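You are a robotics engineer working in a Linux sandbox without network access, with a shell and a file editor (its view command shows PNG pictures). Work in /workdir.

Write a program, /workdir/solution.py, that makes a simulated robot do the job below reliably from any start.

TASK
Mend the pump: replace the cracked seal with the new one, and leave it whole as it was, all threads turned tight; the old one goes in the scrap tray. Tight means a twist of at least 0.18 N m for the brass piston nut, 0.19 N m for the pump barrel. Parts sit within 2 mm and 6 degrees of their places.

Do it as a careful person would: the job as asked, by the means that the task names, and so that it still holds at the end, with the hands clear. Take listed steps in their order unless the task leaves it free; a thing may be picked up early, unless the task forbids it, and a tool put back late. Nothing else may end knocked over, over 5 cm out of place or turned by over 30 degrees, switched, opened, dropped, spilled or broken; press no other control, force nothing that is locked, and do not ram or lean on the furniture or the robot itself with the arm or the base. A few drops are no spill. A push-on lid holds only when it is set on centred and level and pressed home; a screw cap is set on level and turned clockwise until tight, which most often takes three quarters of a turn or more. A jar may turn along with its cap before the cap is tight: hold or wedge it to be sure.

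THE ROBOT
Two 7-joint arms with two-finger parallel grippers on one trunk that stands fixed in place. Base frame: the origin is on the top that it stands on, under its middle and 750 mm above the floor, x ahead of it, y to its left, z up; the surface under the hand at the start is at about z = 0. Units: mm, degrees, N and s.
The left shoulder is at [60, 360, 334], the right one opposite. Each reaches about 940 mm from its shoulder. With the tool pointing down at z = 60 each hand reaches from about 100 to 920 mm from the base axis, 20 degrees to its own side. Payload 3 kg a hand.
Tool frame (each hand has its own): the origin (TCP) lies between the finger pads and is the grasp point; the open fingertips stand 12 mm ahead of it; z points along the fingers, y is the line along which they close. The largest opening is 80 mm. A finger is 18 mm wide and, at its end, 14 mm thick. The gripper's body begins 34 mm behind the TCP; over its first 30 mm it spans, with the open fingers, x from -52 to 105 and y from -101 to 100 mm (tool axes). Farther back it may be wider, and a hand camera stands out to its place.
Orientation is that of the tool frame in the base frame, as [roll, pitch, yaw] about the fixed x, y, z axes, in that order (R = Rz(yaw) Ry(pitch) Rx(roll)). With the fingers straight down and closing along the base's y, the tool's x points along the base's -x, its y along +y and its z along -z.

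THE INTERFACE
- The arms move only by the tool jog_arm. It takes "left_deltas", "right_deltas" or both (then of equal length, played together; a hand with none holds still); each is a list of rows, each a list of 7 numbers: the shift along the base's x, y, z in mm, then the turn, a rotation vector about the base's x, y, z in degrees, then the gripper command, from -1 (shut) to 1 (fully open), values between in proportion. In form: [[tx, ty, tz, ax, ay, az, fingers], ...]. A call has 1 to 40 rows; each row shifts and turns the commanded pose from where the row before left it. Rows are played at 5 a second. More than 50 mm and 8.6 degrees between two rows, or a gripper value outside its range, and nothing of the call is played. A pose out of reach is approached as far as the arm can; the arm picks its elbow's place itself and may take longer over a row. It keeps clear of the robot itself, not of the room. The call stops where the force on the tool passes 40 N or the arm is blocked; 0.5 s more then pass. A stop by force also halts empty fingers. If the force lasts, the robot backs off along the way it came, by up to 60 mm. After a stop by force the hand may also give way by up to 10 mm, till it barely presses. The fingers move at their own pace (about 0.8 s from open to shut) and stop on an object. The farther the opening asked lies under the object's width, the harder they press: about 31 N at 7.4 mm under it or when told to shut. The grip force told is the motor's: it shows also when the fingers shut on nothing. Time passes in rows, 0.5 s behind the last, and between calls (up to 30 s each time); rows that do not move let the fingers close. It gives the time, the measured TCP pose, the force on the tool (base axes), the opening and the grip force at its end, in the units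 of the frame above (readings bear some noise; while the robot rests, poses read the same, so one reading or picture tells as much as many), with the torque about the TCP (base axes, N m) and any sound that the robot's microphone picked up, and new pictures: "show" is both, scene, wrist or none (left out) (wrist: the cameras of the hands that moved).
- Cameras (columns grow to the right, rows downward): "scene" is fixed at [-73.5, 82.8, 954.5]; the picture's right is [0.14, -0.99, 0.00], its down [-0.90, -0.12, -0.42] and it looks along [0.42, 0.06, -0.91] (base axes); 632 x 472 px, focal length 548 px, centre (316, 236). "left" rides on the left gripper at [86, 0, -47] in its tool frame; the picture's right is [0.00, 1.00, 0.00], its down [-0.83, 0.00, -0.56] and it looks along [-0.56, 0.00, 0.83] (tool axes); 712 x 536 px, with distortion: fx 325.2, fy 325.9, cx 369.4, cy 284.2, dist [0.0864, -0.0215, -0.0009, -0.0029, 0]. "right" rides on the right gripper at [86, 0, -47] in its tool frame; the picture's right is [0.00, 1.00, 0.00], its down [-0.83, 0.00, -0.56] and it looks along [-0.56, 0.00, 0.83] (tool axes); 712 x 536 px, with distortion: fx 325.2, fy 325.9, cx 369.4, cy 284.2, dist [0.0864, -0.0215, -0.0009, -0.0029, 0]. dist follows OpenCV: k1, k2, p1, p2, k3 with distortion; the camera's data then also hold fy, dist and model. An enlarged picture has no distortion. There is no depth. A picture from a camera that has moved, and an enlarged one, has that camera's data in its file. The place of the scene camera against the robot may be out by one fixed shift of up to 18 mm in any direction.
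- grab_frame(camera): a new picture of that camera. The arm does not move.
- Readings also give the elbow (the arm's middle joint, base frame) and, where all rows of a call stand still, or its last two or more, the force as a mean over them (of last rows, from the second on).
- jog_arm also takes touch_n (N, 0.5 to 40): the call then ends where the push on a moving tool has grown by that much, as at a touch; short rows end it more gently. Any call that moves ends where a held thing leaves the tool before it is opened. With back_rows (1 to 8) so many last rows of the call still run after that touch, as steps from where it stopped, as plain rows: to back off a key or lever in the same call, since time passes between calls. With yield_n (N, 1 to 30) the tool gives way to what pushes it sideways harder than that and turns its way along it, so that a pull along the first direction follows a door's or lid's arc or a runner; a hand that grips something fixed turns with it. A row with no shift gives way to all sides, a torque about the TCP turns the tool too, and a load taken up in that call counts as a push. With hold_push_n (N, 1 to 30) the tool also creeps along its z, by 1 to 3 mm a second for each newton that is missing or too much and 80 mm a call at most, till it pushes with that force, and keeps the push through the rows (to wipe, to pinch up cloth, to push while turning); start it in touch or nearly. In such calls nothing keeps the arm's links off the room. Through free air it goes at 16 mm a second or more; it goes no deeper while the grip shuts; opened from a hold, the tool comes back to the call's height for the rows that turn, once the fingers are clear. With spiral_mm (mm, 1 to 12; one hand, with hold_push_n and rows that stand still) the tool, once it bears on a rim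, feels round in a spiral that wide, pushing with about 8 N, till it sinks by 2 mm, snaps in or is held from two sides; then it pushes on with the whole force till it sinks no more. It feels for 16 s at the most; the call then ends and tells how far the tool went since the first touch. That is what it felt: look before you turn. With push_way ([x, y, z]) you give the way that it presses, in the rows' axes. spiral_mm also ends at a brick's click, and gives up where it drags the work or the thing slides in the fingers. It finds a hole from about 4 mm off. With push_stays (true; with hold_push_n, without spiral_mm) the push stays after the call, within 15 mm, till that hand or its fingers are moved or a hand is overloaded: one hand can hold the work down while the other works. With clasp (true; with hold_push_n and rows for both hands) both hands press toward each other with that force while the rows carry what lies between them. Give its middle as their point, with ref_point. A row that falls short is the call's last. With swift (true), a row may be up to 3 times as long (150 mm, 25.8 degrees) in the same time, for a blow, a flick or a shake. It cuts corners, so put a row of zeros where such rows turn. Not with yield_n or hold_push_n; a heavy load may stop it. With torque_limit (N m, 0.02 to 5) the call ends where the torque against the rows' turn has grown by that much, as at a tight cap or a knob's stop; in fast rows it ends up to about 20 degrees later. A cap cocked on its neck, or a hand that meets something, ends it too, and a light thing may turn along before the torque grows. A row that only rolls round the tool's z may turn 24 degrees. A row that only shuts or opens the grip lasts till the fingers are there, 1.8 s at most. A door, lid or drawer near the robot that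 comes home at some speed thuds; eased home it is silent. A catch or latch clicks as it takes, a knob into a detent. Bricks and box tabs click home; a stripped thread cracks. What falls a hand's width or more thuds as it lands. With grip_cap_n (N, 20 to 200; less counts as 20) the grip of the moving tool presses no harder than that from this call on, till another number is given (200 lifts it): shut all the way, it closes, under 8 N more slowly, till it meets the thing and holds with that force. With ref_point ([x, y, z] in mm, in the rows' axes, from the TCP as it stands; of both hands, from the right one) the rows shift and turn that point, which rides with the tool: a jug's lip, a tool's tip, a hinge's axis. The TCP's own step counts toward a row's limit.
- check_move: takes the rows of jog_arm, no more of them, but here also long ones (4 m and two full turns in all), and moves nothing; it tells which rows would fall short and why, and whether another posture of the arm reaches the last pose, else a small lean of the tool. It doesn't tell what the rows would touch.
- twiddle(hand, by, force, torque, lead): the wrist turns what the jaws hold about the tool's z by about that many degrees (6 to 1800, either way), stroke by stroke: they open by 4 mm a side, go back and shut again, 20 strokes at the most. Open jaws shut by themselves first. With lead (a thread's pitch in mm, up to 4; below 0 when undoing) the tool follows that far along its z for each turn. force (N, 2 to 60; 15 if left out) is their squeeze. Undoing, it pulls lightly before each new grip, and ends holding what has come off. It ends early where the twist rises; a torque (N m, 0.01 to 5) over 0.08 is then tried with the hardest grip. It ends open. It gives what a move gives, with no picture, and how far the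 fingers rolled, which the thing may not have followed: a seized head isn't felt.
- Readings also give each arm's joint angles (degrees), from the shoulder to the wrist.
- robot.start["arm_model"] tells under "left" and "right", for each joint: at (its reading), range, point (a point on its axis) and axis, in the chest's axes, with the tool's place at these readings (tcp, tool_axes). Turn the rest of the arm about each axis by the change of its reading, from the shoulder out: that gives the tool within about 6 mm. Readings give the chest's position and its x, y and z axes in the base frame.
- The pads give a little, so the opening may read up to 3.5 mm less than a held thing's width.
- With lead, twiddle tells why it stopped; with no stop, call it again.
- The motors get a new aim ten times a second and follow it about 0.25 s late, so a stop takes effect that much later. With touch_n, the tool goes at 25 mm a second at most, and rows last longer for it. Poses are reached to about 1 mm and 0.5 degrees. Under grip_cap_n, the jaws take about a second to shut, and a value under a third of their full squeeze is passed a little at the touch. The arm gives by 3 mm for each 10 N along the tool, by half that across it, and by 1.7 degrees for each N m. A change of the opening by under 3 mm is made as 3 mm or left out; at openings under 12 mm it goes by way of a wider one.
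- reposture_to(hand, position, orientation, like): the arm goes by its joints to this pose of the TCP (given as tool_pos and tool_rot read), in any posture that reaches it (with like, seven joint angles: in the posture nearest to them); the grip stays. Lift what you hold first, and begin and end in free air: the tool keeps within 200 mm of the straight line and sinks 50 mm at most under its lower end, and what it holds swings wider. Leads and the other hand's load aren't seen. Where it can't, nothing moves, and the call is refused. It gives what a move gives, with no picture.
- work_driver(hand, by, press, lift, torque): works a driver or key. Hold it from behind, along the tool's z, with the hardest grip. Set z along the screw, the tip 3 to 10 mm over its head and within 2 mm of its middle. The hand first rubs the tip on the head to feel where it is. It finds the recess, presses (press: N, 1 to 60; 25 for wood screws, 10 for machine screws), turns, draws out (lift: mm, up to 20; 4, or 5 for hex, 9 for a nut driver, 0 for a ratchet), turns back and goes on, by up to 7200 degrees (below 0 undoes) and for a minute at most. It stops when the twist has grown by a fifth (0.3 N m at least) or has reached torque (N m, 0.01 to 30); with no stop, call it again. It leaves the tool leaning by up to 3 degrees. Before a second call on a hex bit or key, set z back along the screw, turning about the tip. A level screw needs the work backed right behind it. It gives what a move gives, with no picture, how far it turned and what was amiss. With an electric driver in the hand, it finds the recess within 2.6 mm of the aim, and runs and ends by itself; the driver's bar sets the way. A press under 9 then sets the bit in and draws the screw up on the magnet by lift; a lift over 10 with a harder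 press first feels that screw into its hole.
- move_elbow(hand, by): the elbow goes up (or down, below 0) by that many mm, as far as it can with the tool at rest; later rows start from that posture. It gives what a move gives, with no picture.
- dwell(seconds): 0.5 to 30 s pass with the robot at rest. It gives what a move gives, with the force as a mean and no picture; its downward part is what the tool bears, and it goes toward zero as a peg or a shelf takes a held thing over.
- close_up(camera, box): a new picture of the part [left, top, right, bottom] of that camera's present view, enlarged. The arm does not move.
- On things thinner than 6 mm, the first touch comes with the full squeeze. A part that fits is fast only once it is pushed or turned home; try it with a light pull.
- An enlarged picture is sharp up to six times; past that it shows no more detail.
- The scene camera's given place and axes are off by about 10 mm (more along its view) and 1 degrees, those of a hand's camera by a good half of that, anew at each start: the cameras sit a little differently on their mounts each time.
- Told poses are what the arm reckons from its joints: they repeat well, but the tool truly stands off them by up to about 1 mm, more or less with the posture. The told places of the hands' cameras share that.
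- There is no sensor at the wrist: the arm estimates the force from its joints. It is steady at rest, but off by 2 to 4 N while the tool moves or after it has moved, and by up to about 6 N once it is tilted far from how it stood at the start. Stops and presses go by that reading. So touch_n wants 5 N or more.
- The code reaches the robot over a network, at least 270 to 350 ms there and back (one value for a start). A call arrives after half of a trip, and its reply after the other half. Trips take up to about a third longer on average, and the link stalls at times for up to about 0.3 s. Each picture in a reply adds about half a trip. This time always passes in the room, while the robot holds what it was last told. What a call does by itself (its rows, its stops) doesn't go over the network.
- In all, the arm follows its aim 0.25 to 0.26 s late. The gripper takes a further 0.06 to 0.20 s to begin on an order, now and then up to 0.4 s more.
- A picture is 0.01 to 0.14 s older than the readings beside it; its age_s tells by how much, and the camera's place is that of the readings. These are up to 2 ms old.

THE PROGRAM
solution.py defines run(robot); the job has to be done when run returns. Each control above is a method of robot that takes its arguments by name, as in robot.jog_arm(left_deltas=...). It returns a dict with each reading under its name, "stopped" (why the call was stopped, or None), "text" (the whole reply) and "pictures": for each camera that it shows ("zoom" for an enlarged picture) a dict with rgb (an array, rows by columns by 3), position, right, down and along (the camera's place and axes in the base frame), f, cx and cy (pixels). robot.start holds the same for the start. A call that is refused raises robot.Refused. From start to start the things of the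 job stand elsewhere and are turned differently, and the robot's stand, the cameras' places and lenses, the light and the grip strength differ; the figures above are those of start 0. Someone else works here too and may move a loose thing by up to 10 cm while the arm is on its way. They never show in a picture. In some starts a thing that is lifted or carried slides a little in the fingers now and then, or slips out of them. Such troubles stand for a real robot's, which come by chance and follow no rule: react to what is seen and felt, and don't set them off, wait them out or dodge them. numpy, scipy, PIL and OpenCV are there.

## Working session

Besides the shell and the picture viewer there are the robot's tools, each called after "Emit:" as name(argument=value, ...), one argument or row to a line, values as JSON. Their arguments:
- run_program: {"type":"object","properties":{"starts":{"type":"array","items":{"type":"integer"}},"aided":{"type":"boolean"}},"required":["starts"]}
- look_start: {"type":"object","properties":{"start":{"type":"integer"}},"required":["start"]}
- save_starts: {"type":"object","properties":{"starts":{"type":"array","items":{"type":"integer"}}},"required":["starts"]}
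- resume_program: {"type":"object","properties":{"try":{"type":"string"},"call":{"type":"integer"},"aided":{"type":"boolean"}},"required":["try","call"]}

Start 0 reads:
clock: 0.0
left_tool_pos: [502.8, 455.7, 301.3]
left_tool_rot: [-180.0, 0.0, -180.0]
left_contact_force: [0.0, -0.1, 0.1]
left_torque: [0.0, 0.0, -0.01]
left_width: 79.9
left_finger_force: 0.1
left_joint angles: [-12.6, -14.1, 0.4, 139.0, 0.1, 55.1, -12.3]
left_elbow: [63.0, 359.9, 660.9]
right_tool_pos: [481.6, -56.4, 386.3]
right_tool_rot: [180.0, 0.0, -180.0]
right_contact_force: [-0.1, 0.0, 0.0]
right_torque: [0.01, -0.01, 0.0]
right_width: 79.9
right_finger_force: 0.0
right_joint angles: [30.8, -6.9, 4.8, 118.4, 0.6, 68.5, 35.2]
right_elbow: [94.1, -332.0, 658.0]
chest position: [0.0, -0.1, 334.0]
chest axes: [[1.0, 0.0, 0.0], [0.0, 1.0, 0.0], [0.0, 0.0, 1.0]]
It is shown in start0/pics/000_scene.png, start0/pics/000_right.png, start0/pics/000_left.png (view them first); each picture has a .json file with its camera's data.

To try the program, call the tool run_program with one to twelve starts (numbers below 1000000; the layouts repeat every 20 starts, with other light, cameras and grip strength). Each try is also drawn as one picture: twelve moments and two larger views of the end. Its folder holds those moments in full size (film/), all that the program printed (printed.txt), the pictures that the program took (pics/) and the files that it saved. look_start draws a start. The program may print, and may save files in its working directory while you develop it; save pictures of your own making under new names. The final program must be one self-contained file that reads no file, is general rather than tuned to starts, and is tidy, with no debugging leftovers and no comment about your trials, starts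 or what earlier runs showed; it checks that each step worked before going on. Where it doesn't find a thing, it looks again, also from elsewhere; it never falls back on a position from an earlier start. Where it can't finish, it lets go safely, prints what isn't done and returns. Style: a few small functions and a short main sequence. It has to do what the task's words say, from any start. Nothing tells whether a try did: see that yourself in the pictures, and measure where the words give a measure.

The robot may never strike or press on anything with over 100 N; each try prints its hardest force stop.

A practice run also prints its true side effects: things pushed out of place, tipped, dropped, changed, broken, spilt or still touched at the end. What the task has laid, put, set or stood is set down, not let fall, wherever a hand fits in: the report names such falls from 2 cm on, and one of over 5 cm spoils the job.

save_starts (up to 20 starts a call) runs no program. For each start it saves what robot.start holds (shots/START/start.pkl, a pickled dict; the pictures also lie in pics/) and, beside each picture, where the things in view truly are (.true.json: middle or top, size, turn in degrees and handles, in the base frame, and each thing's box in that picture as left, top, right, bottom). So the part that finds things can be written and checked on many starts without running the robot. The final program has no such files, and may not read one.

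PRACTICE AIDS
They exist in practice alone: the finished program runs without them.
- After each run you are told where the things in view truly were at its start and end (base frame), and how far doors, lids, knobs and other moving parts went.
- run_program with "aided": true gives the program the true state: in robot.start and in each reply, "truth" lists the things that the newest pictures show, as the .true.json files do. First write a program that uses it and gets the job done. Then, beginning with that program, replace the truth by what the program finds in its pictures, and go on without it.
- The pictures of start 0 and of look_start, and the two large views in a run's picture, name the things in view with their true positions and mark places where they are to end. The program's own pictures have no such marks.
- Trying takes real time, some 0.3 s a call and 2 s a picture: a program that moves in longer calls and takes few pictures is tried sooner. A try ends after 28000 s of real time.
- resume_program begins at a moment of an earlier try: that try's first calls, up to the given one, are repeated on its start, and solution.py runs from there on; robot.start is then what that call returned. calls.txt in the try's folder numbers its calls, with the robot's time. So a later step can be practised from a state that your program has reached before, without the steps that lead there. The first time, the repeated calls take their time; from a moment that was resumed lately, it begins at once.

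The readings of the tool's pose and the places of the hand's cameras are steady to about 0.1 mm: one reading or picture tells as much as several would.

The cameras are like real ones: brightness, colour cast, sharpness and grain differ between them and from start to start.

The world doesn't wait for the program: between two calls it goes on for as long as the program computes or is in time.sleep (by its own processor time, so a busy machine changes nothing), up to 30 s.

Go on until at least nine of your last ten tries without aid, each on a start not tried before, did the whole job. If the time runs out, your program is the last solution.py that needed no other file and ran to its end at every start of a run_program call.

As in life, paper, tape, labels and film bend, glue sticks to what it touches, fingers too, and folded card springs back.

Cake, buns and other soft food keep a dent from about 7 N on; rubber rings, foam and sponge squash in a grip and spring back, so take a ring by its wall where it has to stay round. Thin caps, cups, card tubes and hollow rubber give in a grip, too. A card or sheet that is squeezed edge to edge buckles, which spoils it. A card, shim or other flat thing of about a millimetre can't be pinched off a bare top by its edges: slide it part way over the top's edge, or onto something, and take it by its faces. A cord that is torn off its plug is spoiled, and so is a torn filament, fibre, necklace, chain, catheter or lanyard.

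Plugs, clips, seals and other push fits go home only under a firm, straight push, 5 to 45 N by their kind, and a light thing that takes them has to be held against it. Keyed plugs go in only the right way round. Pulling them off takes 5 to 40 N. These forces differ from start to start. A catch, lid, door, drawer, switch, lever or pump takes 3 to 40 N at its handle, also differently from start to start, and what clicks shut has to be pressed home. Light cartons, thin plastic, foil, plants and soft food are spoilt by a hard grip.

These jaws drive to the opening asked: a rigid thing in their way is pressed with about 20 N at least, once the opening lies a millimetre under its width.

```bash
cd /workdir; ls -laR . | head -50; for f in start0/pics/*.json; do echo $f; cat $f; echo; done; nproc; free -g; python3 -c "import cv2, scipy, numpy; print(cv2.__version__, scipy.__version__, numpy.__version__)"
```

```text
.:
total 16
drwxr-xr-x  4 agent agent 4096 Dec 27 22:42 .
drwxr-xr-x 22 root  root  4096 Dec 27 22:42 ..
drwxr-xr-x  2 agent agent 4096 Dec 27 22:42 pics
drwxr-xr-x  3 agent agent 4096 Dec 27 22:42 start0

./pics:
total 8
drwxr-xr-x 2 agent agent 4096 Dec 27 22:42 .
drwxr-xr-x 4 agent agent 4096 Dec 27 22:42 ..

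./start0:
total 12
drwxr-xr-x 3 agent agent 4096 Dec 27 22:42 .
drwxr-xr-x 4 agent agent 4096 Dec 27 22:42 ..
drwxr-xr-x 2 agent agent 4096 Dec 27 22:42 pics

./start0/pics:
total 1184
drwxr-xr-x 2 agent agent   4096 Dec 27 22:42 .
drwxr-xr-x 3 agent agent   4096 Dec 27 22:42 ..
-rw-r--r-- 1 agent agent    273 Jan  1  1970 000_left.json
-rw-r--r-- 1 agent agent 432196 Jan  1  1970 000_left.png
-rw-r--r-- 1 agent agent    272 Jan  1  1970 000_right.json
-rw-r--r-- 1 agent agent 374937 Jan  1  1970 000_right.png
-rw-r--r-- 1 agent agent    194 Jan  1  1970 000_scene.json
-rw-r--r-- 1 agent agent 378147 Jan  1  1970 000_scene.png
start0/pics/000_left.json
{"position": [416.6, 455.4, 348.3], "right": [-0.0009, 1.0, 0.0025], "down": [0.8269, -0.0007, 0.5624], "along": [0.5624, 0.0026, -0.8269], "f": 325.2, "cx": 369.4, "cy": 284.2, "fy": 325.9, "dist": [0.0864, -0.0215, -0.0009, -0.0029, 0], "model": "radial", "age_s": 0.053}
start0/pics/000_right.json
{"position": [395.7, -56.5, 433.6], "right": [-0.001, 1.0, 0.0021], "down": [0.8272, -0.0004, 0.5619], "along": [0.5619, 0.0023, -0.8272], "f": 325.2, "cx": 369.4, "cy": 284.2, "fy": 325.9, "dist": [0.0864, -0.0215, -0.0009, -0.0029, 0], "model": "radial", "age_s": 0.049}
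start0/pics/000_scene.json
{"position": [-73.5, 82.8, 954.5], "right": [0.1355, -0.9908, 0.0], "down": [-0.8972, -0.1227, -0.4241], "along": [0.4202, 0.0575, -0.9056], "f": 548.3, "cx": 316.0, "cy": 236.0, "age_s": 0.041}
2
               total        used        free      shared  buff/cache   available
Mem:               3           0           3           0           0           3
Swap:              0           0           0
4.12.0 1.16.1 2.3.5
```

View /workdir/start0/pics/000_scene.png

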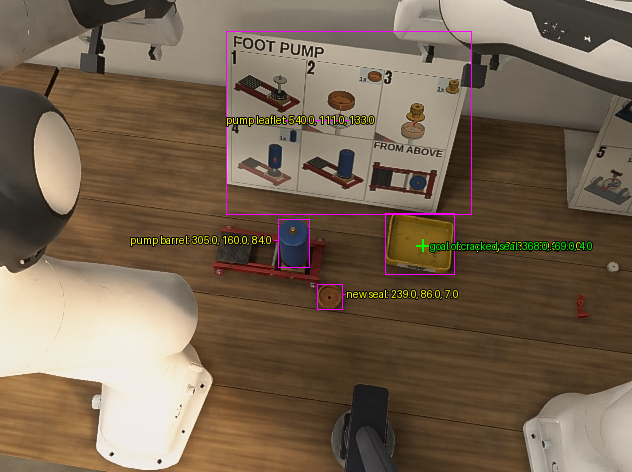

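View /workdir/start0/pics/000_right.png

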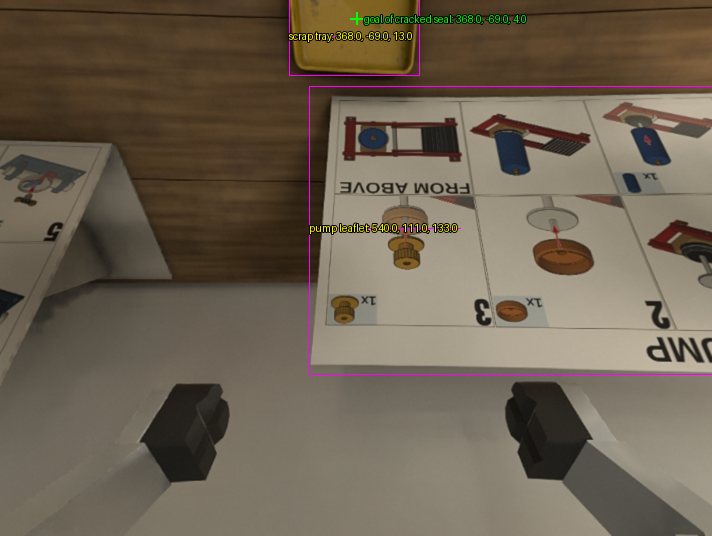

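View /workdir/start0/pics/000_left.png

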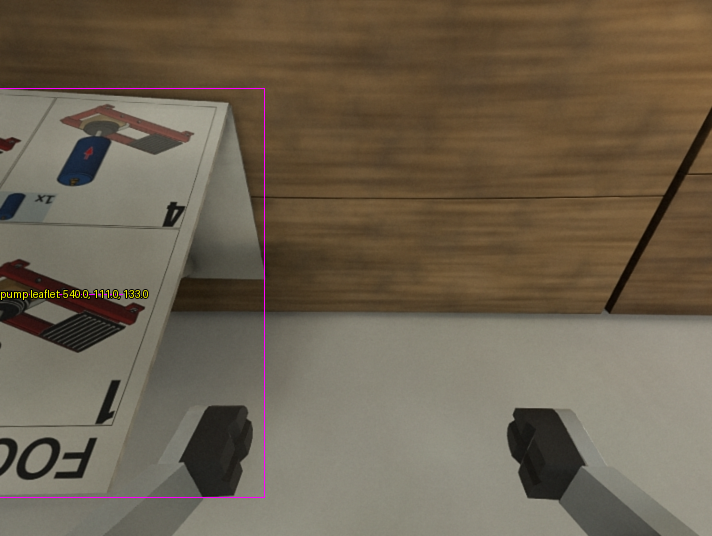

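Emit:
save_starts(
  starts=[0,1,2,3,4,5,6,7,8,9,10,11,12,13,14,15,16,17,18,19],
)

```text
shots/0: start.pkl, pics/000_scene.true.json, pics/000_right.true.json, pics/000_left.true.json
shots/1: start.pkl, pics/000_scene.true.json, pics/000_right.true.json, pics/000_left.true.json
shots/2: start.pkl, pics/000_scene.true.json, pics/000_right.true.json, pics/000_left.true.json
shots/3: start.pkl, pics/000_scene.true.json, pics/000_right.true.json, pics/000_left.true.json
shots/4: start.pkl, pics/000_scene.true.json, pics/000_right.true.json, pics/000_left.true.json
shots/5: start.pkl, pics/000_scene.true.json, pics/000_right.true.json, pics/000_left.true.json
shots/6: start.pkl, pics/000_scene.true.json, pics/000_right.true.json, pics/000_left.true.json
shots/7: start.pkl, pics/000_scene.true.json, pics/000_right.true.json, pics/000_left.true.json
shots/8: start.pkl, pics/000_scene.true.json, pics/000_right.true.json, pics/000_left.true.json
shots/9: start.pkl, pics/000_scene.true.json, pics/000_right.true.json, pics/000_left.true.json
shots/10: start.pkl, pics/000_scene.true.json, pics/000_right.true.json, pics/000_left.true.json
shots/11: start.pkl, pics/000_scene.true.json, pics/000_right.true.json, pics/000_left.true.json
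shots/12: start.pkl, pics/000_scene.true.json, pics/000_right.true.json, pics/000_left.true.json
shots/13: start.pkl, pics/000_scene.true.json, pics/000_right.true.json, pics/000_left.true.json
shots/14: start.pkl, pics/000_scene.true.json, pics/000_right.true.json, pics/000_left.true.json
shots/15: start.pkl, pics/000_scene.true.json, pics/000_right.true.json, pics/000_left.true.json
shots/16: start.pkl, pics/000_scene.true.json, pics/000_right.true.json, pics/000_left.true.json
shots/17: start.pkl, pics/000_scene.true.json, pics/000_right.true.json, pics/000_left.true.json
shots/18: start.pkl, pics/000_scene.true.json, pics/000_right.true.json, pics/000_left.true.json
shots/19: start.pkl, pics/000_scene.true.json, pics/000_right.true.json, pics/000_left.true.json
```

```bash
cd /workdir; ls shots/0 shots/0/pics; cat shots/0/pics/000_scene.true.json; python3 -c "
import pickle, numpy as np
s=pickle.load(open('shots/0/start.pkl','rb'))
for k,v in s.items():
    if k=='pictures':
        for c,p in v.items(): print(c,{a:(b.shape if hasattr(b,'shape') and a=='rgb' else b) for a,b in p.items()})
    else: print(k,v)
"
```

```text
shots/0:
pics
start.pkl

shots/0/pics:
000_left.json
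000_left.png
000_left.true.json
000_right.json
000_right.png
000_right.true.json
000_scene.json
000_scene.png
000_scene.true.json
{"time_s": 0.0, "things": [{"name": "new seal", "centre": [239.0, 86.0, 7.0], "size": [45.0, 45.0, 14.0], "yaw": -57.0, "tilt": 0, "foot_top_z": [0.0, 14.0], "box": [317, 284, 342, 309]}, {"name": "pump barrel", "centre": [305.0, 160.0, 84.0], "size": [51.0, 51.0, 108.0], "yaw": -90.0, "tilt": 0, "foot_top_z": [30.0, 138.0], "box": [278, 219, 309, 267]}, {"name": "scrap tray", "top": [368.0, -69.0, 4.0], "size": [114.0, 94.0], "yaw": -92.0}, {"name": "pump leaflet", "centre": [540.0, 111.0, 133.0], "size": [420.0, 193.0, 265.0], "yaw": -91.0, "tilt": 0, "foot_top_z": [0.0, 265.0], "box": [226, 31, 471, 214]}, {"name": "scrap tray", "centre": [368.0, -69.0, 13.0], "size": [120.0, 100.0, 26.0], "yaw": -92.0, "tilt": 0, "foot_top_z": [0.0, 26.0], "box": [385, 213, 454, 274]}]}stopped None
text clock: 0.0
left_tool_pos: [502.8, 455.7, 301.3]
left_tool_rot: [-180.0, 0.0, -180.0]
left_contact_force: [0.0, -0.1, 0.1]
left_torque: [0.0, 0.0, -0.01]
left_width: 79.9
left_finger_force: 0.1
left_joint angles: [-12.6, -14.1, 0.4, 139.0, 0.1, 55.1, -12.3]
left_elbow: [63.0, 359.9, 660.9]
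right_tool_pos: [481.6, -56.4, 386.3]
right_tool_rot: [180.0, 0.0, -180.0]
right_contact_force: [-0.1, 0.0, 0.0]
right_torque: [0.01, -0.01, 0.0]
right_width: 79.9
right_finger_force: 0.0
right_joint angles: [30.8, -6.9, 4.8, 118.4, 0.6, 68.5, 35.2]
right_elbow: [94.1, -332.0, 658.0]
chest position: [0.0, -0.1, 334.0]
chest axes: [[1.0, 0.0, 0.0], [0.0, 1.0, 0.0], [0.0, 0.0, 1.0]]
clock 0.0
left_tool_pos [502.8, 455.7, 301.3]
left_tool_rot [-180.0, 0.0, -180.0]
left_contact_force [0.0, -0.1, 0.1]
left_torque [0.0, 0.0, -0.01]
left_width 79.9
left_finger_force 0.1
left_joint angles [-12.6, -14.1, 0.4, 139.0, 0.1, 55.1, -12.3]
left_elbow [63.0, 359.9, 660.9]
right_tool_pos [481.6, -56.4, 386.3]
right_tool_rot [180.0, 0.0, -180.0]
right_contact_force [-0.1, 0.0, 0.0]
right_torque [0.01, -0.01, 0.0]
right_width 79.9
right_finger_force 0.0
right_joint angles [30.8, -6.9, 4.8, 118.4, 0.6, 68.5, 35.2]
right_elbow [94.1, -332.0, 658.0]
chest position [0.0, -0.1, 334.0]
chest axes [[1.0, 0.0, 0.0], [0.0, 1.0, 0.0], [0.0, 0.0, 1.0]]
scene {'position': array([-73.5,  82.8, 954.5]), 'right': array([ 0.1355, -0.9908,  0.    ]), 'down': array([-0.8972, -0.1227, -0.4241]), 'along': array([ 0.4202,  0.0575, -0.9056]), 'f': 548.3, 'cx': 316.0, 'cy': 236.0, 'age_s': 0.041, 'rgb': (472, 632, 3)}
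right {'position': array([395.7, -56.5, 433.6]), 'right': array([-0.001 ,  1.    ,  0.0021]), 'down': array([ 8.272e-01, -4.000e-04,  5.619e-01]), 'along': array([ 0.5619,  0.0023, -0.8272]), 'f': 325.2, 'cx': 369.4, 'cy': 284.2, 'fy': 325.9, 'dist': array([ 0.0864, -0.0215, -0.0009, -0.0029,  0.    ]), 'model': 'radial', 'age_s': 0.049, 'rgb': (536, 712, 3)}
left {'position': array([416.6, 455.4, 348.3]), 'right': array([-9.0e-04,  1.0e+00,  2.5e-03]), 'down': array([ 8.269e-01, -7.000e-04,  5.624e-01]), 'along': array([ 0.5624,  0.0026, -0.8269]), 'f': 325.2, 'cx': 369.4, 'cy': 284.2, 'fy': 325.9, 'dist': array([ 0.0864, -0.0215, -0.0009, -0.0029,  0.    ]), 'model': 'radial', 'age_s': 0.053, 'rgb': (536, 712, 3)}
arm_model {'left': {'at': [-12.62, -14.08, 0.41, 139.03, 0.09, 55.06, -12.26], 'range': [[-164.0, 164.0], [-99.0, 99.0], [-164.0, 164.0], [6.0, 174.0], [-164.0, 164.0], [-33.0, 179.0], [-209.0, 119.0]], 'point': [[60.0, 360.0, 0.0], [60.0, 360.0, 0.0], [-15.0, 343.2, 306.5], [63.2, 360.1, 326.6], [416.9, 437.0, 174.3], [416.9, 437.0, 174.3], [502.9, 455.8, 67.3]], 'axis': [[0.0, 0.0, -1.0], [-0.2185, 0.9758, 0.0], [0.2375, 0.0532, -0.9699], [-0.2117, 0.9773, 0.0017], [-0.8009, -0.1745, 0.5728], [-0.2126, 0.9771, 0.0004], [0.0001, -0.0004, 1.0]], 'slides': [False, False, False, False, False, False, False], 'tcp': [502.9, 455.8, -32.7], 'tool_axes': [[-1.0, -0.0002, 0.0001], [-0.0002, 1.0, 0.0004], [-0.0001, 0.0004, -1.0]]}, 'right': {'at': [30.77, -6.87, 4.76, 118.4, 0.62, 68.48, 35.25], 'range': [[-164.0, 164.0], [-99.0, 99.0], [-164.0, 164.0], [6.0, 174.0], [-164.0, 164.0], [-33.0, 179.0], [-209.0, 119.0]], 'point': [[60.0, -360.0, 0.0], [60.0, -360.0, 0.0], [27.5, -379.3, 313.8], [94.2, -331.7, 323.6], [410.0, -107.2, 259.3], [410.0, -107.2, 259.3], [481.8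, -56.5, 152.2]], 'axis': [[0.0, 0.0, 1.0], [-0.5116, 0.8592, 0.0], [-0.1027, -0.0612, 0.9928], [-0.5806, 0.8141, -0.0099], [0.7594, 0.537, -0.3674], [-0.5773, 0.8165, 0.0002], [-0.0005, -0.0001, -1.0]], 'slides': [False, False, False, False, False, False, False], 'tcp': [481.7, -56.5, 52.2], 'tool_axes': [[-1.0, -0.0003, 0.0005], [-0.0003, 1.0, -0.0001], [-0.0005, -0.0001, -1.0]]}}
```

```bash
cd /workdir; mkdir -p tmp; python3 -c "
import pickle, numpy as np, cv2
for b in range(0,20,6):
    ims=[]
    for i in range(b,b+6):
        if i<20:
            s=pickle.load(open(f'shots/{i}/start.pkl','rb'))
            im=s['pictures']['scene']['rgb'][:,:,::-1].copy()
            cv2.putText(im,str(i),(10,30),0,1,(0,255,0),2)
        else: im=np.zeros_like(ims[0])
        im=cv2.resize(im,(632,472))
        ims.append(im)
    cv2.imwrite(f'tmp/m{b}.png',np.vstack([np.hstack(ims[:3]),np.hstack(ims[3:])]))
"
python3 -c "
import json,pickle
for i in range(20):
    t=json.load(open(f'/workdir/shots/{i}/pics/000_scene.true.json'))
    s=pickle.load(open(f'/workdir/shots/{i}/start.pkl','rb'))
    print(i, s['left_tool_pos'], s['right_tool_pos'], s['chest position'], s['pictures']['scene']['position'])
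    print('   ',t)
" | cut -c1-900
```

```text
0 [502.8, 455.7, 301.3] [481.6, -56.4, 386.3] [0.0, -0.1, 334.0] [-73.5  82.8 954.5]
    {'time_s': 0.0, 'things': [{'name': 'new seal', 'centre': [239.0, 86.0, 7.0], 'size': [45.0, 45.0, 14.0], 'yaw': -57.0, 'tilt': 0, 'foot_top_z': [0.0, 14.0], 'box': [317, 284, 342, 309]}, {'name': 'pump barrel', 'centre': [305.0, 160.0, 84.0], 'size': [51.0, 51.0, 108.0], 'yaw': -90.0, 'tilt': 0, 'foot_top_z': [30.0, 138.0], 'box': [278, 219, 309, 267]}, {'name': 'scrap tray', 'top': [368.0, -69.0, 4.0], 'size': [114.0, 94.0], 'yaw': -92.0}, {'name': 'pump leaflet', 'centre': [540.0, 111.0, 133.0], 'size': [420.0, 193.0, 265.0], 'yaw': -91.0, 'tilt': 0, 'foot_top_z': [0.0, 265.0], 'box': [226, 31, 471, 214]}, {'name': 'scrap tray', 'centre': [368.0, -69.0, 13.0], 'size': [120.0, 100.0, 26.0], 'yaw': -92.0, 'tilt': 0, 'foot_top_z': [0.0, 26.0], 'box': [385, 213, 454, 274]}]}
1 [454.6, 289.4, 317.6] [592.2, -111.6, 364.8] [0.1, 0.1, 334.0] [ 57.2  50.4 962.6]
    {'time_s': 0.0, 'things': [{'name': 'new seal', 'centre': [257.0, 28.0, 7.0], 'size': [45.0, 45.0, 14.0], 'yaw': -112.0, 'tilt': 0, 'foot_top_z': [0.0, 14.0], 'box': [316, 235, 346, 266]}, {'name': 'pump barrel', 'centre': [355.0, 110.0, 84.0], 'size': [51.0, 51.0, 108.0], 'yaw': -90.0, 'tilt': 0, 'foot_top_z': [30.0, 138.0], 'box': [254, 143, 294, 198]}, {'name': 'scrap tray', 'top': [380.0, -99.0, 4.0], 'size': [114.0, 94.0], 'yaw': -96.0}, {'name': 'pump leaflet', 'centre': [563.0, 35.0, 133.0], 'size': [420.0, 193.0, 265.0], 'yaw': -90.0, 'tilt': 0, 'foot_top_z': [0.0, 265.0], 'box': [177, 0, 487, 123]}, {'name': 'scrap tray', 'centre': [380.0, -99.0, 13.0], 'size': [120.0, 100.0, 26.0], 'yaw': -96.0, 'tilt': 0, 'foot_top_z': [0.0, 26.0], 'box': [372, 135, 457, 209]}]}
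2 [392.6, 122.4, 321.7] [431.5, -221.6, 349.1] [-0.0, -0.1, 334.1] [-112.1  148.7  976.8]
    {'time_s': 0.0, 'things': [{'name': 'new seal', 'centre': [175.0, 97.0, 7.0], 'size': [45.0, 45.0, 14.0], 'yaw': -91.0, 'tilt': 0, 'foot_top_z': [0.0, 14.0], 'box': [210, 311, 235, 336]}, {'name': 'pump barrel', 'centre': [105.0, 10.0, 84.0], 'size': [51.0, 51.0, 108.0], 'yaw': -90.0, 'tilt': 0, 'foot_top_z': [30.0, 138.0], 'box': [263, 287, 294, 329]}, {'name': 'scrap tray', 'top': [65.0, -180.0, 4.0], 'size': [114.0, 94.0], 'yaw': -149.0}, {'name': 'pump leaflet', 'centre': [367.0, 96.0, 133.0], 'size': [420.0, 193.0, 265.0], 'yaw': -87.0, 'tilt': 0, 'foot_top_z': [0.0, 265.0], 'box': [10, 96, 271, 365]}]}
3 [523.5, 315.5, 302.7] [635.6, -114.3, 372.3] [0.0, 0.1, 334.0] [ -38.8 -384.5  787.7]
    {'time_s': 0.0, 'things': [{'name': 'new seal', 'centre': [374.0, -23.0, 7.0], 'size': [45.0, 45.0, 14.0], 'yaw': -109.0, 'tilt': 0, 'foot_top_z': [0.0, 14.0], 'box': [424, 353, 456, 383]}, {'name': 'pump barrel', 'centre': [355.0, 110.0, 84.0], 'size': [51.0, 51.0, 108.0], 'yaw': -90.0, 'tilt': 0, 'foot_top_z': [30.0, 138.0], 'box': [363, 247, 402, 313]}, {'name': 'scrap tray', 'top': [246.0, -42.0, 4.0], 'size': [114.0, 94.0], 'yaw': -109.0}, {'name': 'pump leaflet', 'centre': [571.0, 182.0, 133.0], 'size': [420.0, 193.0, 265.0], 'yaw': -88.0, 'tilt': 0, 'foot_top_z': [0.0, 265.0], 'box': [348, 50, 523, 342]}]}
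4 [509.1, 348.3, 362.2] [650.3, -202.4, 386.8] [-0.1, -0.0, 334.0] [ -92.9 -102.1 1333. ]
    {'time_s': 0.0, 'things': [{'name': 'new seal', 'centre': [298.0, 38.0, 7.0], 'size': [45.0, 45.0, 14.0], 'yaw': 123.0, 'tilt': 0, 'foot_top_z': [0.0, 14.0], 'box': [296, 230, 317, 251]}, {'name': 'pump barrel', 'centre': [355.0, 110.0, 84.0], 'size': [51.0, 51.0, 108.0], 'yaw': -90.0, 'tilt': 0, 'foot_top_z': [30.0, 138.0], 'box': [267, 175, 294, 215]}, {'name': 'scrap tray', 'top': [267.0, -96.0, 4.0], 'size': [114.0, 94.0], 'yaw': -74.0}, {'name': 'pump leaflet', 'centre': [576.0, 57.0, 133.0], 'size': [420.0, 193.0, 265.0], 'yaw': -71.0, 'tilt': 0, 'foot_top_z': [0.0, 265.0], 'box': [228, 34, 446, 169]}]}
5 [392.4, 385.3, 397.1] [569.9, -11.3, 396.2] [0.1, -0.0, 333.9] [ -70.8 -348.   766.3]
    {'time_s': 0.0, 'things': [{'name': 'new seal', 'centre': [195.0, 37.0, 7.0], 'size': [45.0, 45.0, 14.0], 'yaw': -64.0, 'tilt': 0, 'foot_top_z': [0.0, 14.0], 'box': [332, 392, 363, 423]}, {'name': 'pump barrel', 'centre': [255.0, 110.0, 84.0], 'size': [51.0, 51.0, 108.0], 'yaw': -90.0, 'tilt': 0, 'foot_top_z': [30.0, 138.0], 'box': [338, 294, 374, 360]}, {'name': 'scrap tray', 'top': [322.0, -37.0, 4.0], 'size': [114.0, 94.0], 'yaw': 168.0}, {'name': 'pump leaflet', 'centre': [527.0, 202.0, 133.0], 'size': [420.0, 193.0, 265.0], 'yaw': -91.0, 'tilt': 0, 'foot_top_z': [0.0, 265.0], 'box': [343, 85, 568, 363]}]}
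6 [560.7, 106.5, 323.8] [488.4, -405.5, 359.6] [0.2, 0.1, 333.8] [113.  583.9 596.6]
    {'time_s': 0.0, 'things': [{'name': 'new seal', 'centre': [330.0, -67.0, 7.0], 'size': [45.0, 45.0, 14.0], 'yaw': 62.0, 'tilt': 0, 'foot_top_z': [0.0, 14.0], 'box': [339, 357, 372, 385]}, {'name': 'pump barrel', 'centre': [255.0, -40.0, 84.0], 'size': [51.0, 51.0, 108.0], 'yaw': -90.0, 'tilt': 0, 'foot_top_z': [30.0, 138.0], 'box': [383, 314, 429, 399]}, {'name': 'scrap tray', 'top': [185.0, -241.0, 4.0], 'size': [114.0, 94.0], 'yaw': -94.0}, {'name': 'pump leaflet', 'centre': [498.0, -21.0, 133.0], 'size': [420.0, 193.0, 265.0], 'yaw': -95.0, 'tilt': 0, 'foot_top_z': [0.0, 265.0], 'box': [48, 134, 357, 472]}]}
7 [465.5, 368.6, 322.2] [543.9, -68.9, 307.3] [-0.0, 0.1, 334.1] [-235.  -339.2 1100.7]
    {'time_s': 0.0, 'things': [{'name': 'new seal', 'centre': [247.0, -23.0, 7.0], 'size': [45.0, 45.0, 14.0], 'yaw': 61.0, 'tilt': 0, 'foot_top_z': [0.0, 14.0], 'box': [314, 355, 339, 379]}, {'name': 'pump barrel', 'centre': [355.0, 110.0, 84.0], 'size': [51.0, 51.0, 108.0], 'yaw': -90.0, 'tilt': 0, 'foot_top_z': [30.0, 138.0], 'box': [287, 247, 315, 297]}, {'name': 'scrap tray', 'top': [420.0, -16.0, 4.0], 'size': [114.0, 94.0], 'yaw': -102.0}, {'name': 'pump leaflet', 'centre': [612.0, 207.0, 133.0], 'size': [420.0, 193.0, 265.0], 'yaw': -92.0, 'tilt': 0, 'foot_top_z': [0.0, 265.0], 'box': [236, 54, 436, 268]}, {'name': 'scrap tray', 'centre': [420.0, -16.0, 13.0], 'size': [120.0, 100.0, 26.0], 'yaw': -102.0, 'tilt': 0, 'foot_top_z': [0.0, 26.0], 'box': [336, 266, 411, 334]}]}
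8 [512.4, 397.4, 301.0] [612.7, -130.7, 344.3] [-0.1, 0.1, 333.9] [130.4 772.8 625.2]
    {'time_s': 0.0, 'things': [{'name': 'new seal', 'centre': [329.0, 36.0, 7.0], 'size': [45.0, 45.0, 14.0], 'yaw': -71.0, 'tilt': 0, 'foot_top_z': [0.0, 14.0], 'box': [351, 293, 381, 317]}, {'name': 'pump barrel', 'centre': [355.0, 110.0, 84.0], 'size': [51.0, 51.0, 108.0], 'yaw': -90.0, 'tilt': 0, 'foot_top_z': [30.0, 138.0], 'box': [314, 252, 353, 330]}, {'name': 'scrap tray', 'top': [395.0, -101.0, 4.0], 'size': [114.0, 94.0], 'yaw': -86.0}, {'name': 'pump leaflet', 'centre': [610.0, 215.0, 133.0], 'size': [420.0, 193.0, 265.0], 'yaw': -97.0, 'tilt': 0, 'foot_top_z': [0.0, 265.0], 'box': [0, 107, 273, 472]}, {'name': 'scrap tray', 'centre': [395.0, -101.0, 13.0], 'size': [120.0, 100.0, 26.0], 'yaw': -86.0, 'tilt': 0, 'foot_top_z': [0.0, 26.0], 'box': [315, 219, 388, 275]}]}
9 [450.3, 179.9, 377.2] [451.7, -177.6, 308.1] [-0.2, 0.1, 334.2] [-133.5 -404.2  767.2]
    {'time_s': 0.0, 'things': [{'name': 'new seal', 'centre': [311.0, -13.0, 7.0], 'size': [45.0, 45.0, 14.0], 'yaw': -112.0, 'tilt': 0, 'foot_top_z': [0.0, 14.0], 'box': [394, 321, 423, 348]}, {'name': 'pump barrel', 'centre': [205.0, 60.0, 84.0], 'size': [51.0, 51.0, 108.0], 'yaw': -90.0, 'tilt': 0, 'foot_top_z': [30.0, 138.0], 'box': [310, 271, 346, 337]}, {'name': 'scrap tray', 'top': [156.0, -136.0, 4.0], 'size': [114.0, 94.0], 'yaw': -83.0}, {'name': 'pump leaflet', 'centre': [476.0, 108.0, 133.0], 'size': [420.0, 193.0, 265.0], 'yaw': -94.0, 'tilt': 0, 'foot_top_z': [0.0, 265.0], 'box': [329, 61, 580, 356]}, {'name': 'scrap tray', 'centre': [156.0, -136.0, 13.0], 'size': [120.0, 100.0, 26.0], 'yaw': -83.0, 'tilt': 0, 'foot_top_z': [0.0, 26.0], 'box': [326, 392, 438, 472]}]}
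10 [540.7, 225.8, 343.3] [604.7, -234.8, 381.0] [-0.0, 0.1, 334.0] [ 29.9 662.7 677.7]
    {'time_s': 0.0, 'things': [{'name': 'new seal', 'centre': [308.0, -23.0, 7.0], 'size': [45.0, 45.0, 14.0], 'yaw': -107.0, 'tilt': 0, 'foot_top_z': [0.0, 14.0], 'box': [401, 333, 421, 359]}, {'name': 'pump barrel', 'centre': [305.0, 60.0, 84.0], 'size': [51.0, 51.0, 108.0], 'yaw': -90.0, 'tilt': 0, 'foot_top_z': [30.0, 138.0], 'box': [364, 304, 404, 382]}, {'name': 'scrap tray', 'top': [326.0, -157.0, 4.0], 'size': [114.0, 94.0], 'yaw': -58.0}, {'name': 'pump leaflet', 'centre': [591.0, 161.0, 133.0], 'size': [420.0, 193.0, 265.0], 'yaw': -88.0, 'tilt': 0, 'foot_top_z': [0.0, 265.0], 'box': [0, 133, 310, 472]}]}
11 [468.4, 127.2, 395.8] [480.8, -286.3, 299.1] [-0.2, -0.1, 333.9] [-77.7 -97.4 960.6]
    {'time_s': 0.0, 'things': [{'name': 'new seal', 'centre': [155.0, -86.0, 7.0], 'size': [45.0, 45.0, 14.0], 'yaw': 73.0, 'tilt': 0, 'foot_top_z': [0.0, 14.0], 'box': [323, 292, 344, 313]}, {'name': 'pump barrel', 'centre': [205.0, 10.0, 84.0], 'size': [51.0, 51.0, 108.0], 'yaw': -90.0, 'tilt': 0, 'foot_top_z': [30.0, 138.0], 'box': [283, 238, 309, 276]}, {'name': 'scrap tray', 'top': [304.0, -139.0, 4.0], 'size': [114.0, 94.0], 'yaw': -64.0}, {'name': 'pump leaflet', 'centre': [489.0, 10.0, 133.0], 'size': [420.0, 193.0, 265.0], 'yaw': -90.0, 'tilt': 0, 'foot_top_z': [0.0, 265.0], 'box': [239, 47, 452, 221]}, {'name': 'scrap tray', 'centre': [304.0, -139.0, 13.0], 'size': [120.0, 100.0, 26.0], 'yaw': -64.0, 'tilt': 0, 'foot_top_z': [0.0, 26.0], 'box': [345, 221, 406, 272]}]}
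12 [492.9, 485.9, 298.8] [484.9, 18.9, 337.8] [0.0, -0.0, 334.1] [-325.8 -460.3 1116.4]
    {'time_s': 0.0, 'things': [{'name': 'pump barrel', 'centre': [155.0, 110.0, 84.0], 'size': [51.0, 51.0, 108.0], 'yaw': -90.0, 'tilt': 0, 'foot_top_z': [30.0, 138.0], 'box': [303, 296, 329, 346]}, {'name': 'scrap tray', 'top': [199.0, -47.0, 4.0], 'size': [114.0, 94.0], 'yaw': -105.0}, {'name': 'pump leaflet', 'centre': [427.0, 189.0, 133.0], 'size': [420.0, 193.0, 265.0], 'yaw': -95.0, 'tilt': 0, 'foot_top_z': [0.0, 265.0], 'box': [297, 109, 479, 338]}, {'name': 'scrap tray', 'centre': [199.0, -47.0, 13.0], 'size': [120.0, 100.0, 26.0], 'yaw': -105.0, 'tilt': 0, 'foot_top_z': [0.0, 26.0], 'box': [351, 343, 424, 415]}]}
13 [588.7, 327.7, 329.1] [543.9, -174.0, 361.9] [0.1, -0.1, 334.0] [-163.8 -407.4  797.5]
    {'time_s': 0.0, 'things': [{'name': 'new seal', 'centre': [167.0, 55.0, 7.0], 'size': [45.0, 45.0, 14.0], 'yaw': -108.0, 'tilt': 0, 'foot_top_z': [0.0, 14.0], 'box': [312, 395, 343, 425]}, {'name': 'pump barrel', 'centre': [255.0, 60.0, 84.0], 'size': [51.0, 51.0, 108.0], 'yaw': -90.0, 'tilt': 0, 'foot_top_z': [30.0, 138.0], 'box': [359, 315, 400, 386]}, {'name': 'scrap tray', 'top': [364.0, -139.0, 4.0], 'size': [114.0, 94.0], 'yaw': -82.0}, {'name': 'pump leaflet', 'centre': [412.0, 176.0, 133.0], 'size': [420.0, 193.0, 265.0], 'yaw': -88.0, 'tilt': 0, 'foot_top_z': [0.0, 265.0], 'box': [296, 104, 553, 411]}, {'name': 'scrap tray', 'centre': [364.0, -139.0, 13.0], 'size': [120.0, 100.0, 26.0], 'yaw': -82.0, 'tilt': 0, 'foot_top_z': [0.0, 26.0], 'box': [470, 396, 545, 472]}]}
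14 [484.7, -28.6, 330.4] [435.5, -507.8, 349.3] [0.1, 0.3, 333.9] [-361.6  361.1  668.6]
    {'time_s': 0.0, 'things': [{'name': 'new seal', 'centre': [21.0, -213.0, 7.0], 'size': [45.0, 45.0, 14.0], 'yaw': 24.0, 'tilt': 0, 'foot_top_z': [0.0, 14.0], 'box': [352, 355, 382, 382]}, {'name': 'pump barrel', 'centre': [155.0, -40.0, 84.0], 'size': [51.0, 51.0, 108.0], 'yaw': -90.0, 'tilt': 0, 'foot_top_z': [30.0, 138.0], 'box': [193, 313, 236, 390]}, {'name': 'scrap tray', 'top': [225.0, -224.0, 4.0], 'size': [114.0, 94.0], 'yaw': -62.0}, {'name': 'pump leaflet', 'centre': [425.0, -76.0, 133.0], 'size': [420.0, 193.0, 265.0], 'yaw': -86.0, 'tilt': 0, 'foot_top_z': [0.0, 265.0], 'box': [0, 113, 253, 402]}, {'name': 'bell leaflet', 'centre': [439.0, -770.0, 133.0], 'size': [420.0, 193.0, 265.0], 'yaw': -90.0, 'tilt': 0, 'foot_top_z': [0.0, 265.0], 'box': [278, 37, 407, 210]}]}
15 [458.7, 347.4, 315.6] [671.3, -144.2, 398.9] [-0.0, -0.0, 334.0] [ 29.4 658.4 806.2]
    {'time_s': 0.0, 'things': [{'name': 'new seal', 'centre': [254.0, -53.0, 7.0], 'size': [45.0, 45.0, 14.0], 'yaw': 147.0, 'tilt': 0, 'foot_top_z': [0.0, 14.0], 'box': [416, 335, 444, 360]}, {'name': 'pump barrel', 'centre': [355.0, 110.0, 84.0], 'size': [51.0, 51.0, 108.0], 'yaw': -90.0, 'tilt': 0, 'foot_top_z': [30.0, 138.0], 'box': [310, 325, 345, 393]}, {'name': 'scrap tray', 'top': [406.0, -38.0, 4.0], 'size': [114.0, 94.0], 'yaw': -108.0}, {'name': 'pump leaflet', 'centre': [629.0, 69.0, 133.0], 'size': [420.0, 193.0, 265.0], 'yaw': -92.0, 'tilt': 0, 'foot_top_z': [0.0, 265.0], 'box': [76, 173, 316, 421]}]}
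16 [438.7, 208.0, 304.9] [465.4, -136.7, 322.3] [-0.0, -0.1, 334.0] [ -34.4 -135.7  930.7]
    {'time_s': 0.0, 'things': [{'name': 'new seal', 'centre': [128.0, -25.0, 7.0], 'size': [45.0, 45.0, 14.0], 'yaw': 102.0, 'tilt': 0, 'foot_top_z': [0.0, 14.0], 'box': [341, 274, 362, 296]}, {'name': 'pump barrel', 'centre': [155.0, 60.0, 84.0], 'size': [51.0, 51.0, 108.0], 'yaw': -90.0, 'tilt': 0, 'foot_top_z': [30.0, 138.0], 'box': [326, 217, 353, 255]}, {'name': 'scrap tray', 'top': [156.0, -171.0, 4.0], 'size': [114.0, 94.0], 'yaw': -88.0}, {'name': 'pump leaflet', 'centre': [416.0, 127.0, 133.0], 'size': [420.0, 193.0, 265.0], 'yaw': -85.0, 'tilt': 0, 'foot_top_z': [0.0, 265.0], 'box': [318, 3, 556, 252]}, {'name': 'scrap tray', 'centre': [156.0, -171.0, 13.0], 'size': [120.0, 100.0, 26.0], 'yaw': -88.0, 'tilt': 0, 'foot_top_z': [0.0, 26.0], 'box': [370, 296, 445, 372]}]}
17 [609.0, 283.4, 323.0] [595.9, -178.7, 298.5] [-0.2, 0.0, 334.0] [ -83.  -342.7  798.4]
    {'time_s': 0.0, 'things': [{'name': 'new seal', 'centre': [267.0, -128.0, 7.0], 'size': [45.0, 45.0, 14.0], 'yaw': -95.0, 'tilt': 0, 'foot_top_z': [0.0, 14.0], 'box': [403, 412, 435, 445]}, {'name': 'pump barrel', 'centre': [355.0, 110.0, 84.0], 'size': [51.0, 51.0, 108.0], 'yaw': -90.0, 'tilt': 0, 'foot_top_z': [30.0, 138.0], 'box': [339, 240, 372, 301]}, {'name': 'scrap tray', 'top': [373.0, -128.0, 4.0], 'size': [114.0, 94.0], 'yaw': -95.0}, {'name': 'pump leaflet', 'centre': [598.0, 102.0, 133.0], 'size': [420.0, 193.0, 265.0], 'yaw': -99.0, 'tilt': 0, 'foot_top_z': [0.0, 265.0], 'box': [349, 61, 574, 338]}, {'name': 'scrap tray', 'centre': [373.0, -128.0, 13.0], 'size': [120.0, 100.0, 26.0], 'yaw': -95.0, 'tilt': 0, 'foot_top_z': [0.0, 26.0], 'box': [419, 339, 521, 433]}]}
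18 [529.9, 361.8, 373.8] [581.7, -122.6, 304.8] [-0.2, -0.1, 334.0] [ 153.8 -644.2  512.6]
    {'time_s': 0.0, 'things': [{'name': 'new seal', 'centre': [221.0, -55.0, 7.0], 'size': [45.0, 45.0, 14.0], 'yaw': 178.0, 'tilt': 0, 'foot_top_z': [0.0, 14.0], 'box': [186, 378, 225, 410]}, {'name': 'pump barrel', 'centre': [355.0, 110.0, 84.0], 'size': [51.0, 51.0, 108.0], 'yaw': -90.0, 'tilt': 0, 'foot_top_z': [30.0, 138.0], 'box': [255, 225, 293, 301]}, {'name': 'scrap tray', 'top': [397.0, -99.0, 4.0], 'size': [114.0, 94.0], 'yaw': -93.0}, {'name': 'pump leaflet', 'centre': [610.0, 49.0, 133.0], 'size': [420.0, 193.0, 265.0], 'yaw': -81.0, 'tilt': 0, 'foot_top_z': [0.0, 265.0], 'box': [326, 97, 626, 399]}, {'name': 'scrap tray', 'centre': [397.0, -99.0, 13.0], 'size': [120.0, 100.0, 26.0], 'yaw': -93.0, 'tilt': 0, 'foot_top_z': [0.0, 26.0], 'box': [305, 340, 411, 427]}]}
19 [456.2, 331.2, 331.7] [644.8, -137.7, 393.7] [-0.1, 0.1, 334.2] [ 98.1 747.4 675.6]
    {'time_s': 0.0, 'things': [{'name': 'new seal', 'centre': [459.0, 26.0, 7.0], 'size': [45.0, 45.0, 14.0], 'yaw': -16.0, 'tilt': 0, 'foot_top_z': [0.0, 14.0], 'box': [220, 291, 249, 315]}, {'name': 'pump barrel', 'centre': [355.0, 110.0, 84.0], 'size': [51.0, 51.0, 108.0], 'yaw': -90.0, 'tilt': 0, 'foot_top_z': [30.0, 138.0], 'box': [255, 278, 294, 354]}, {'name': 'scrap tray', 'top': [299.0, -51.0, 4.0], 'size': [114.0, 94.0], 'yaw': -5.0}, {'name': 'pump leaflet', 'centre': [629.0, 82.0, 133.0], 'size': [420.0, 193.0, 265.0], 'yaw': -92.0, 'tilt': 0, 'foot_top_z': [0.0, 265.0], 'box': [0, 97, 235, 419]}]}
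```

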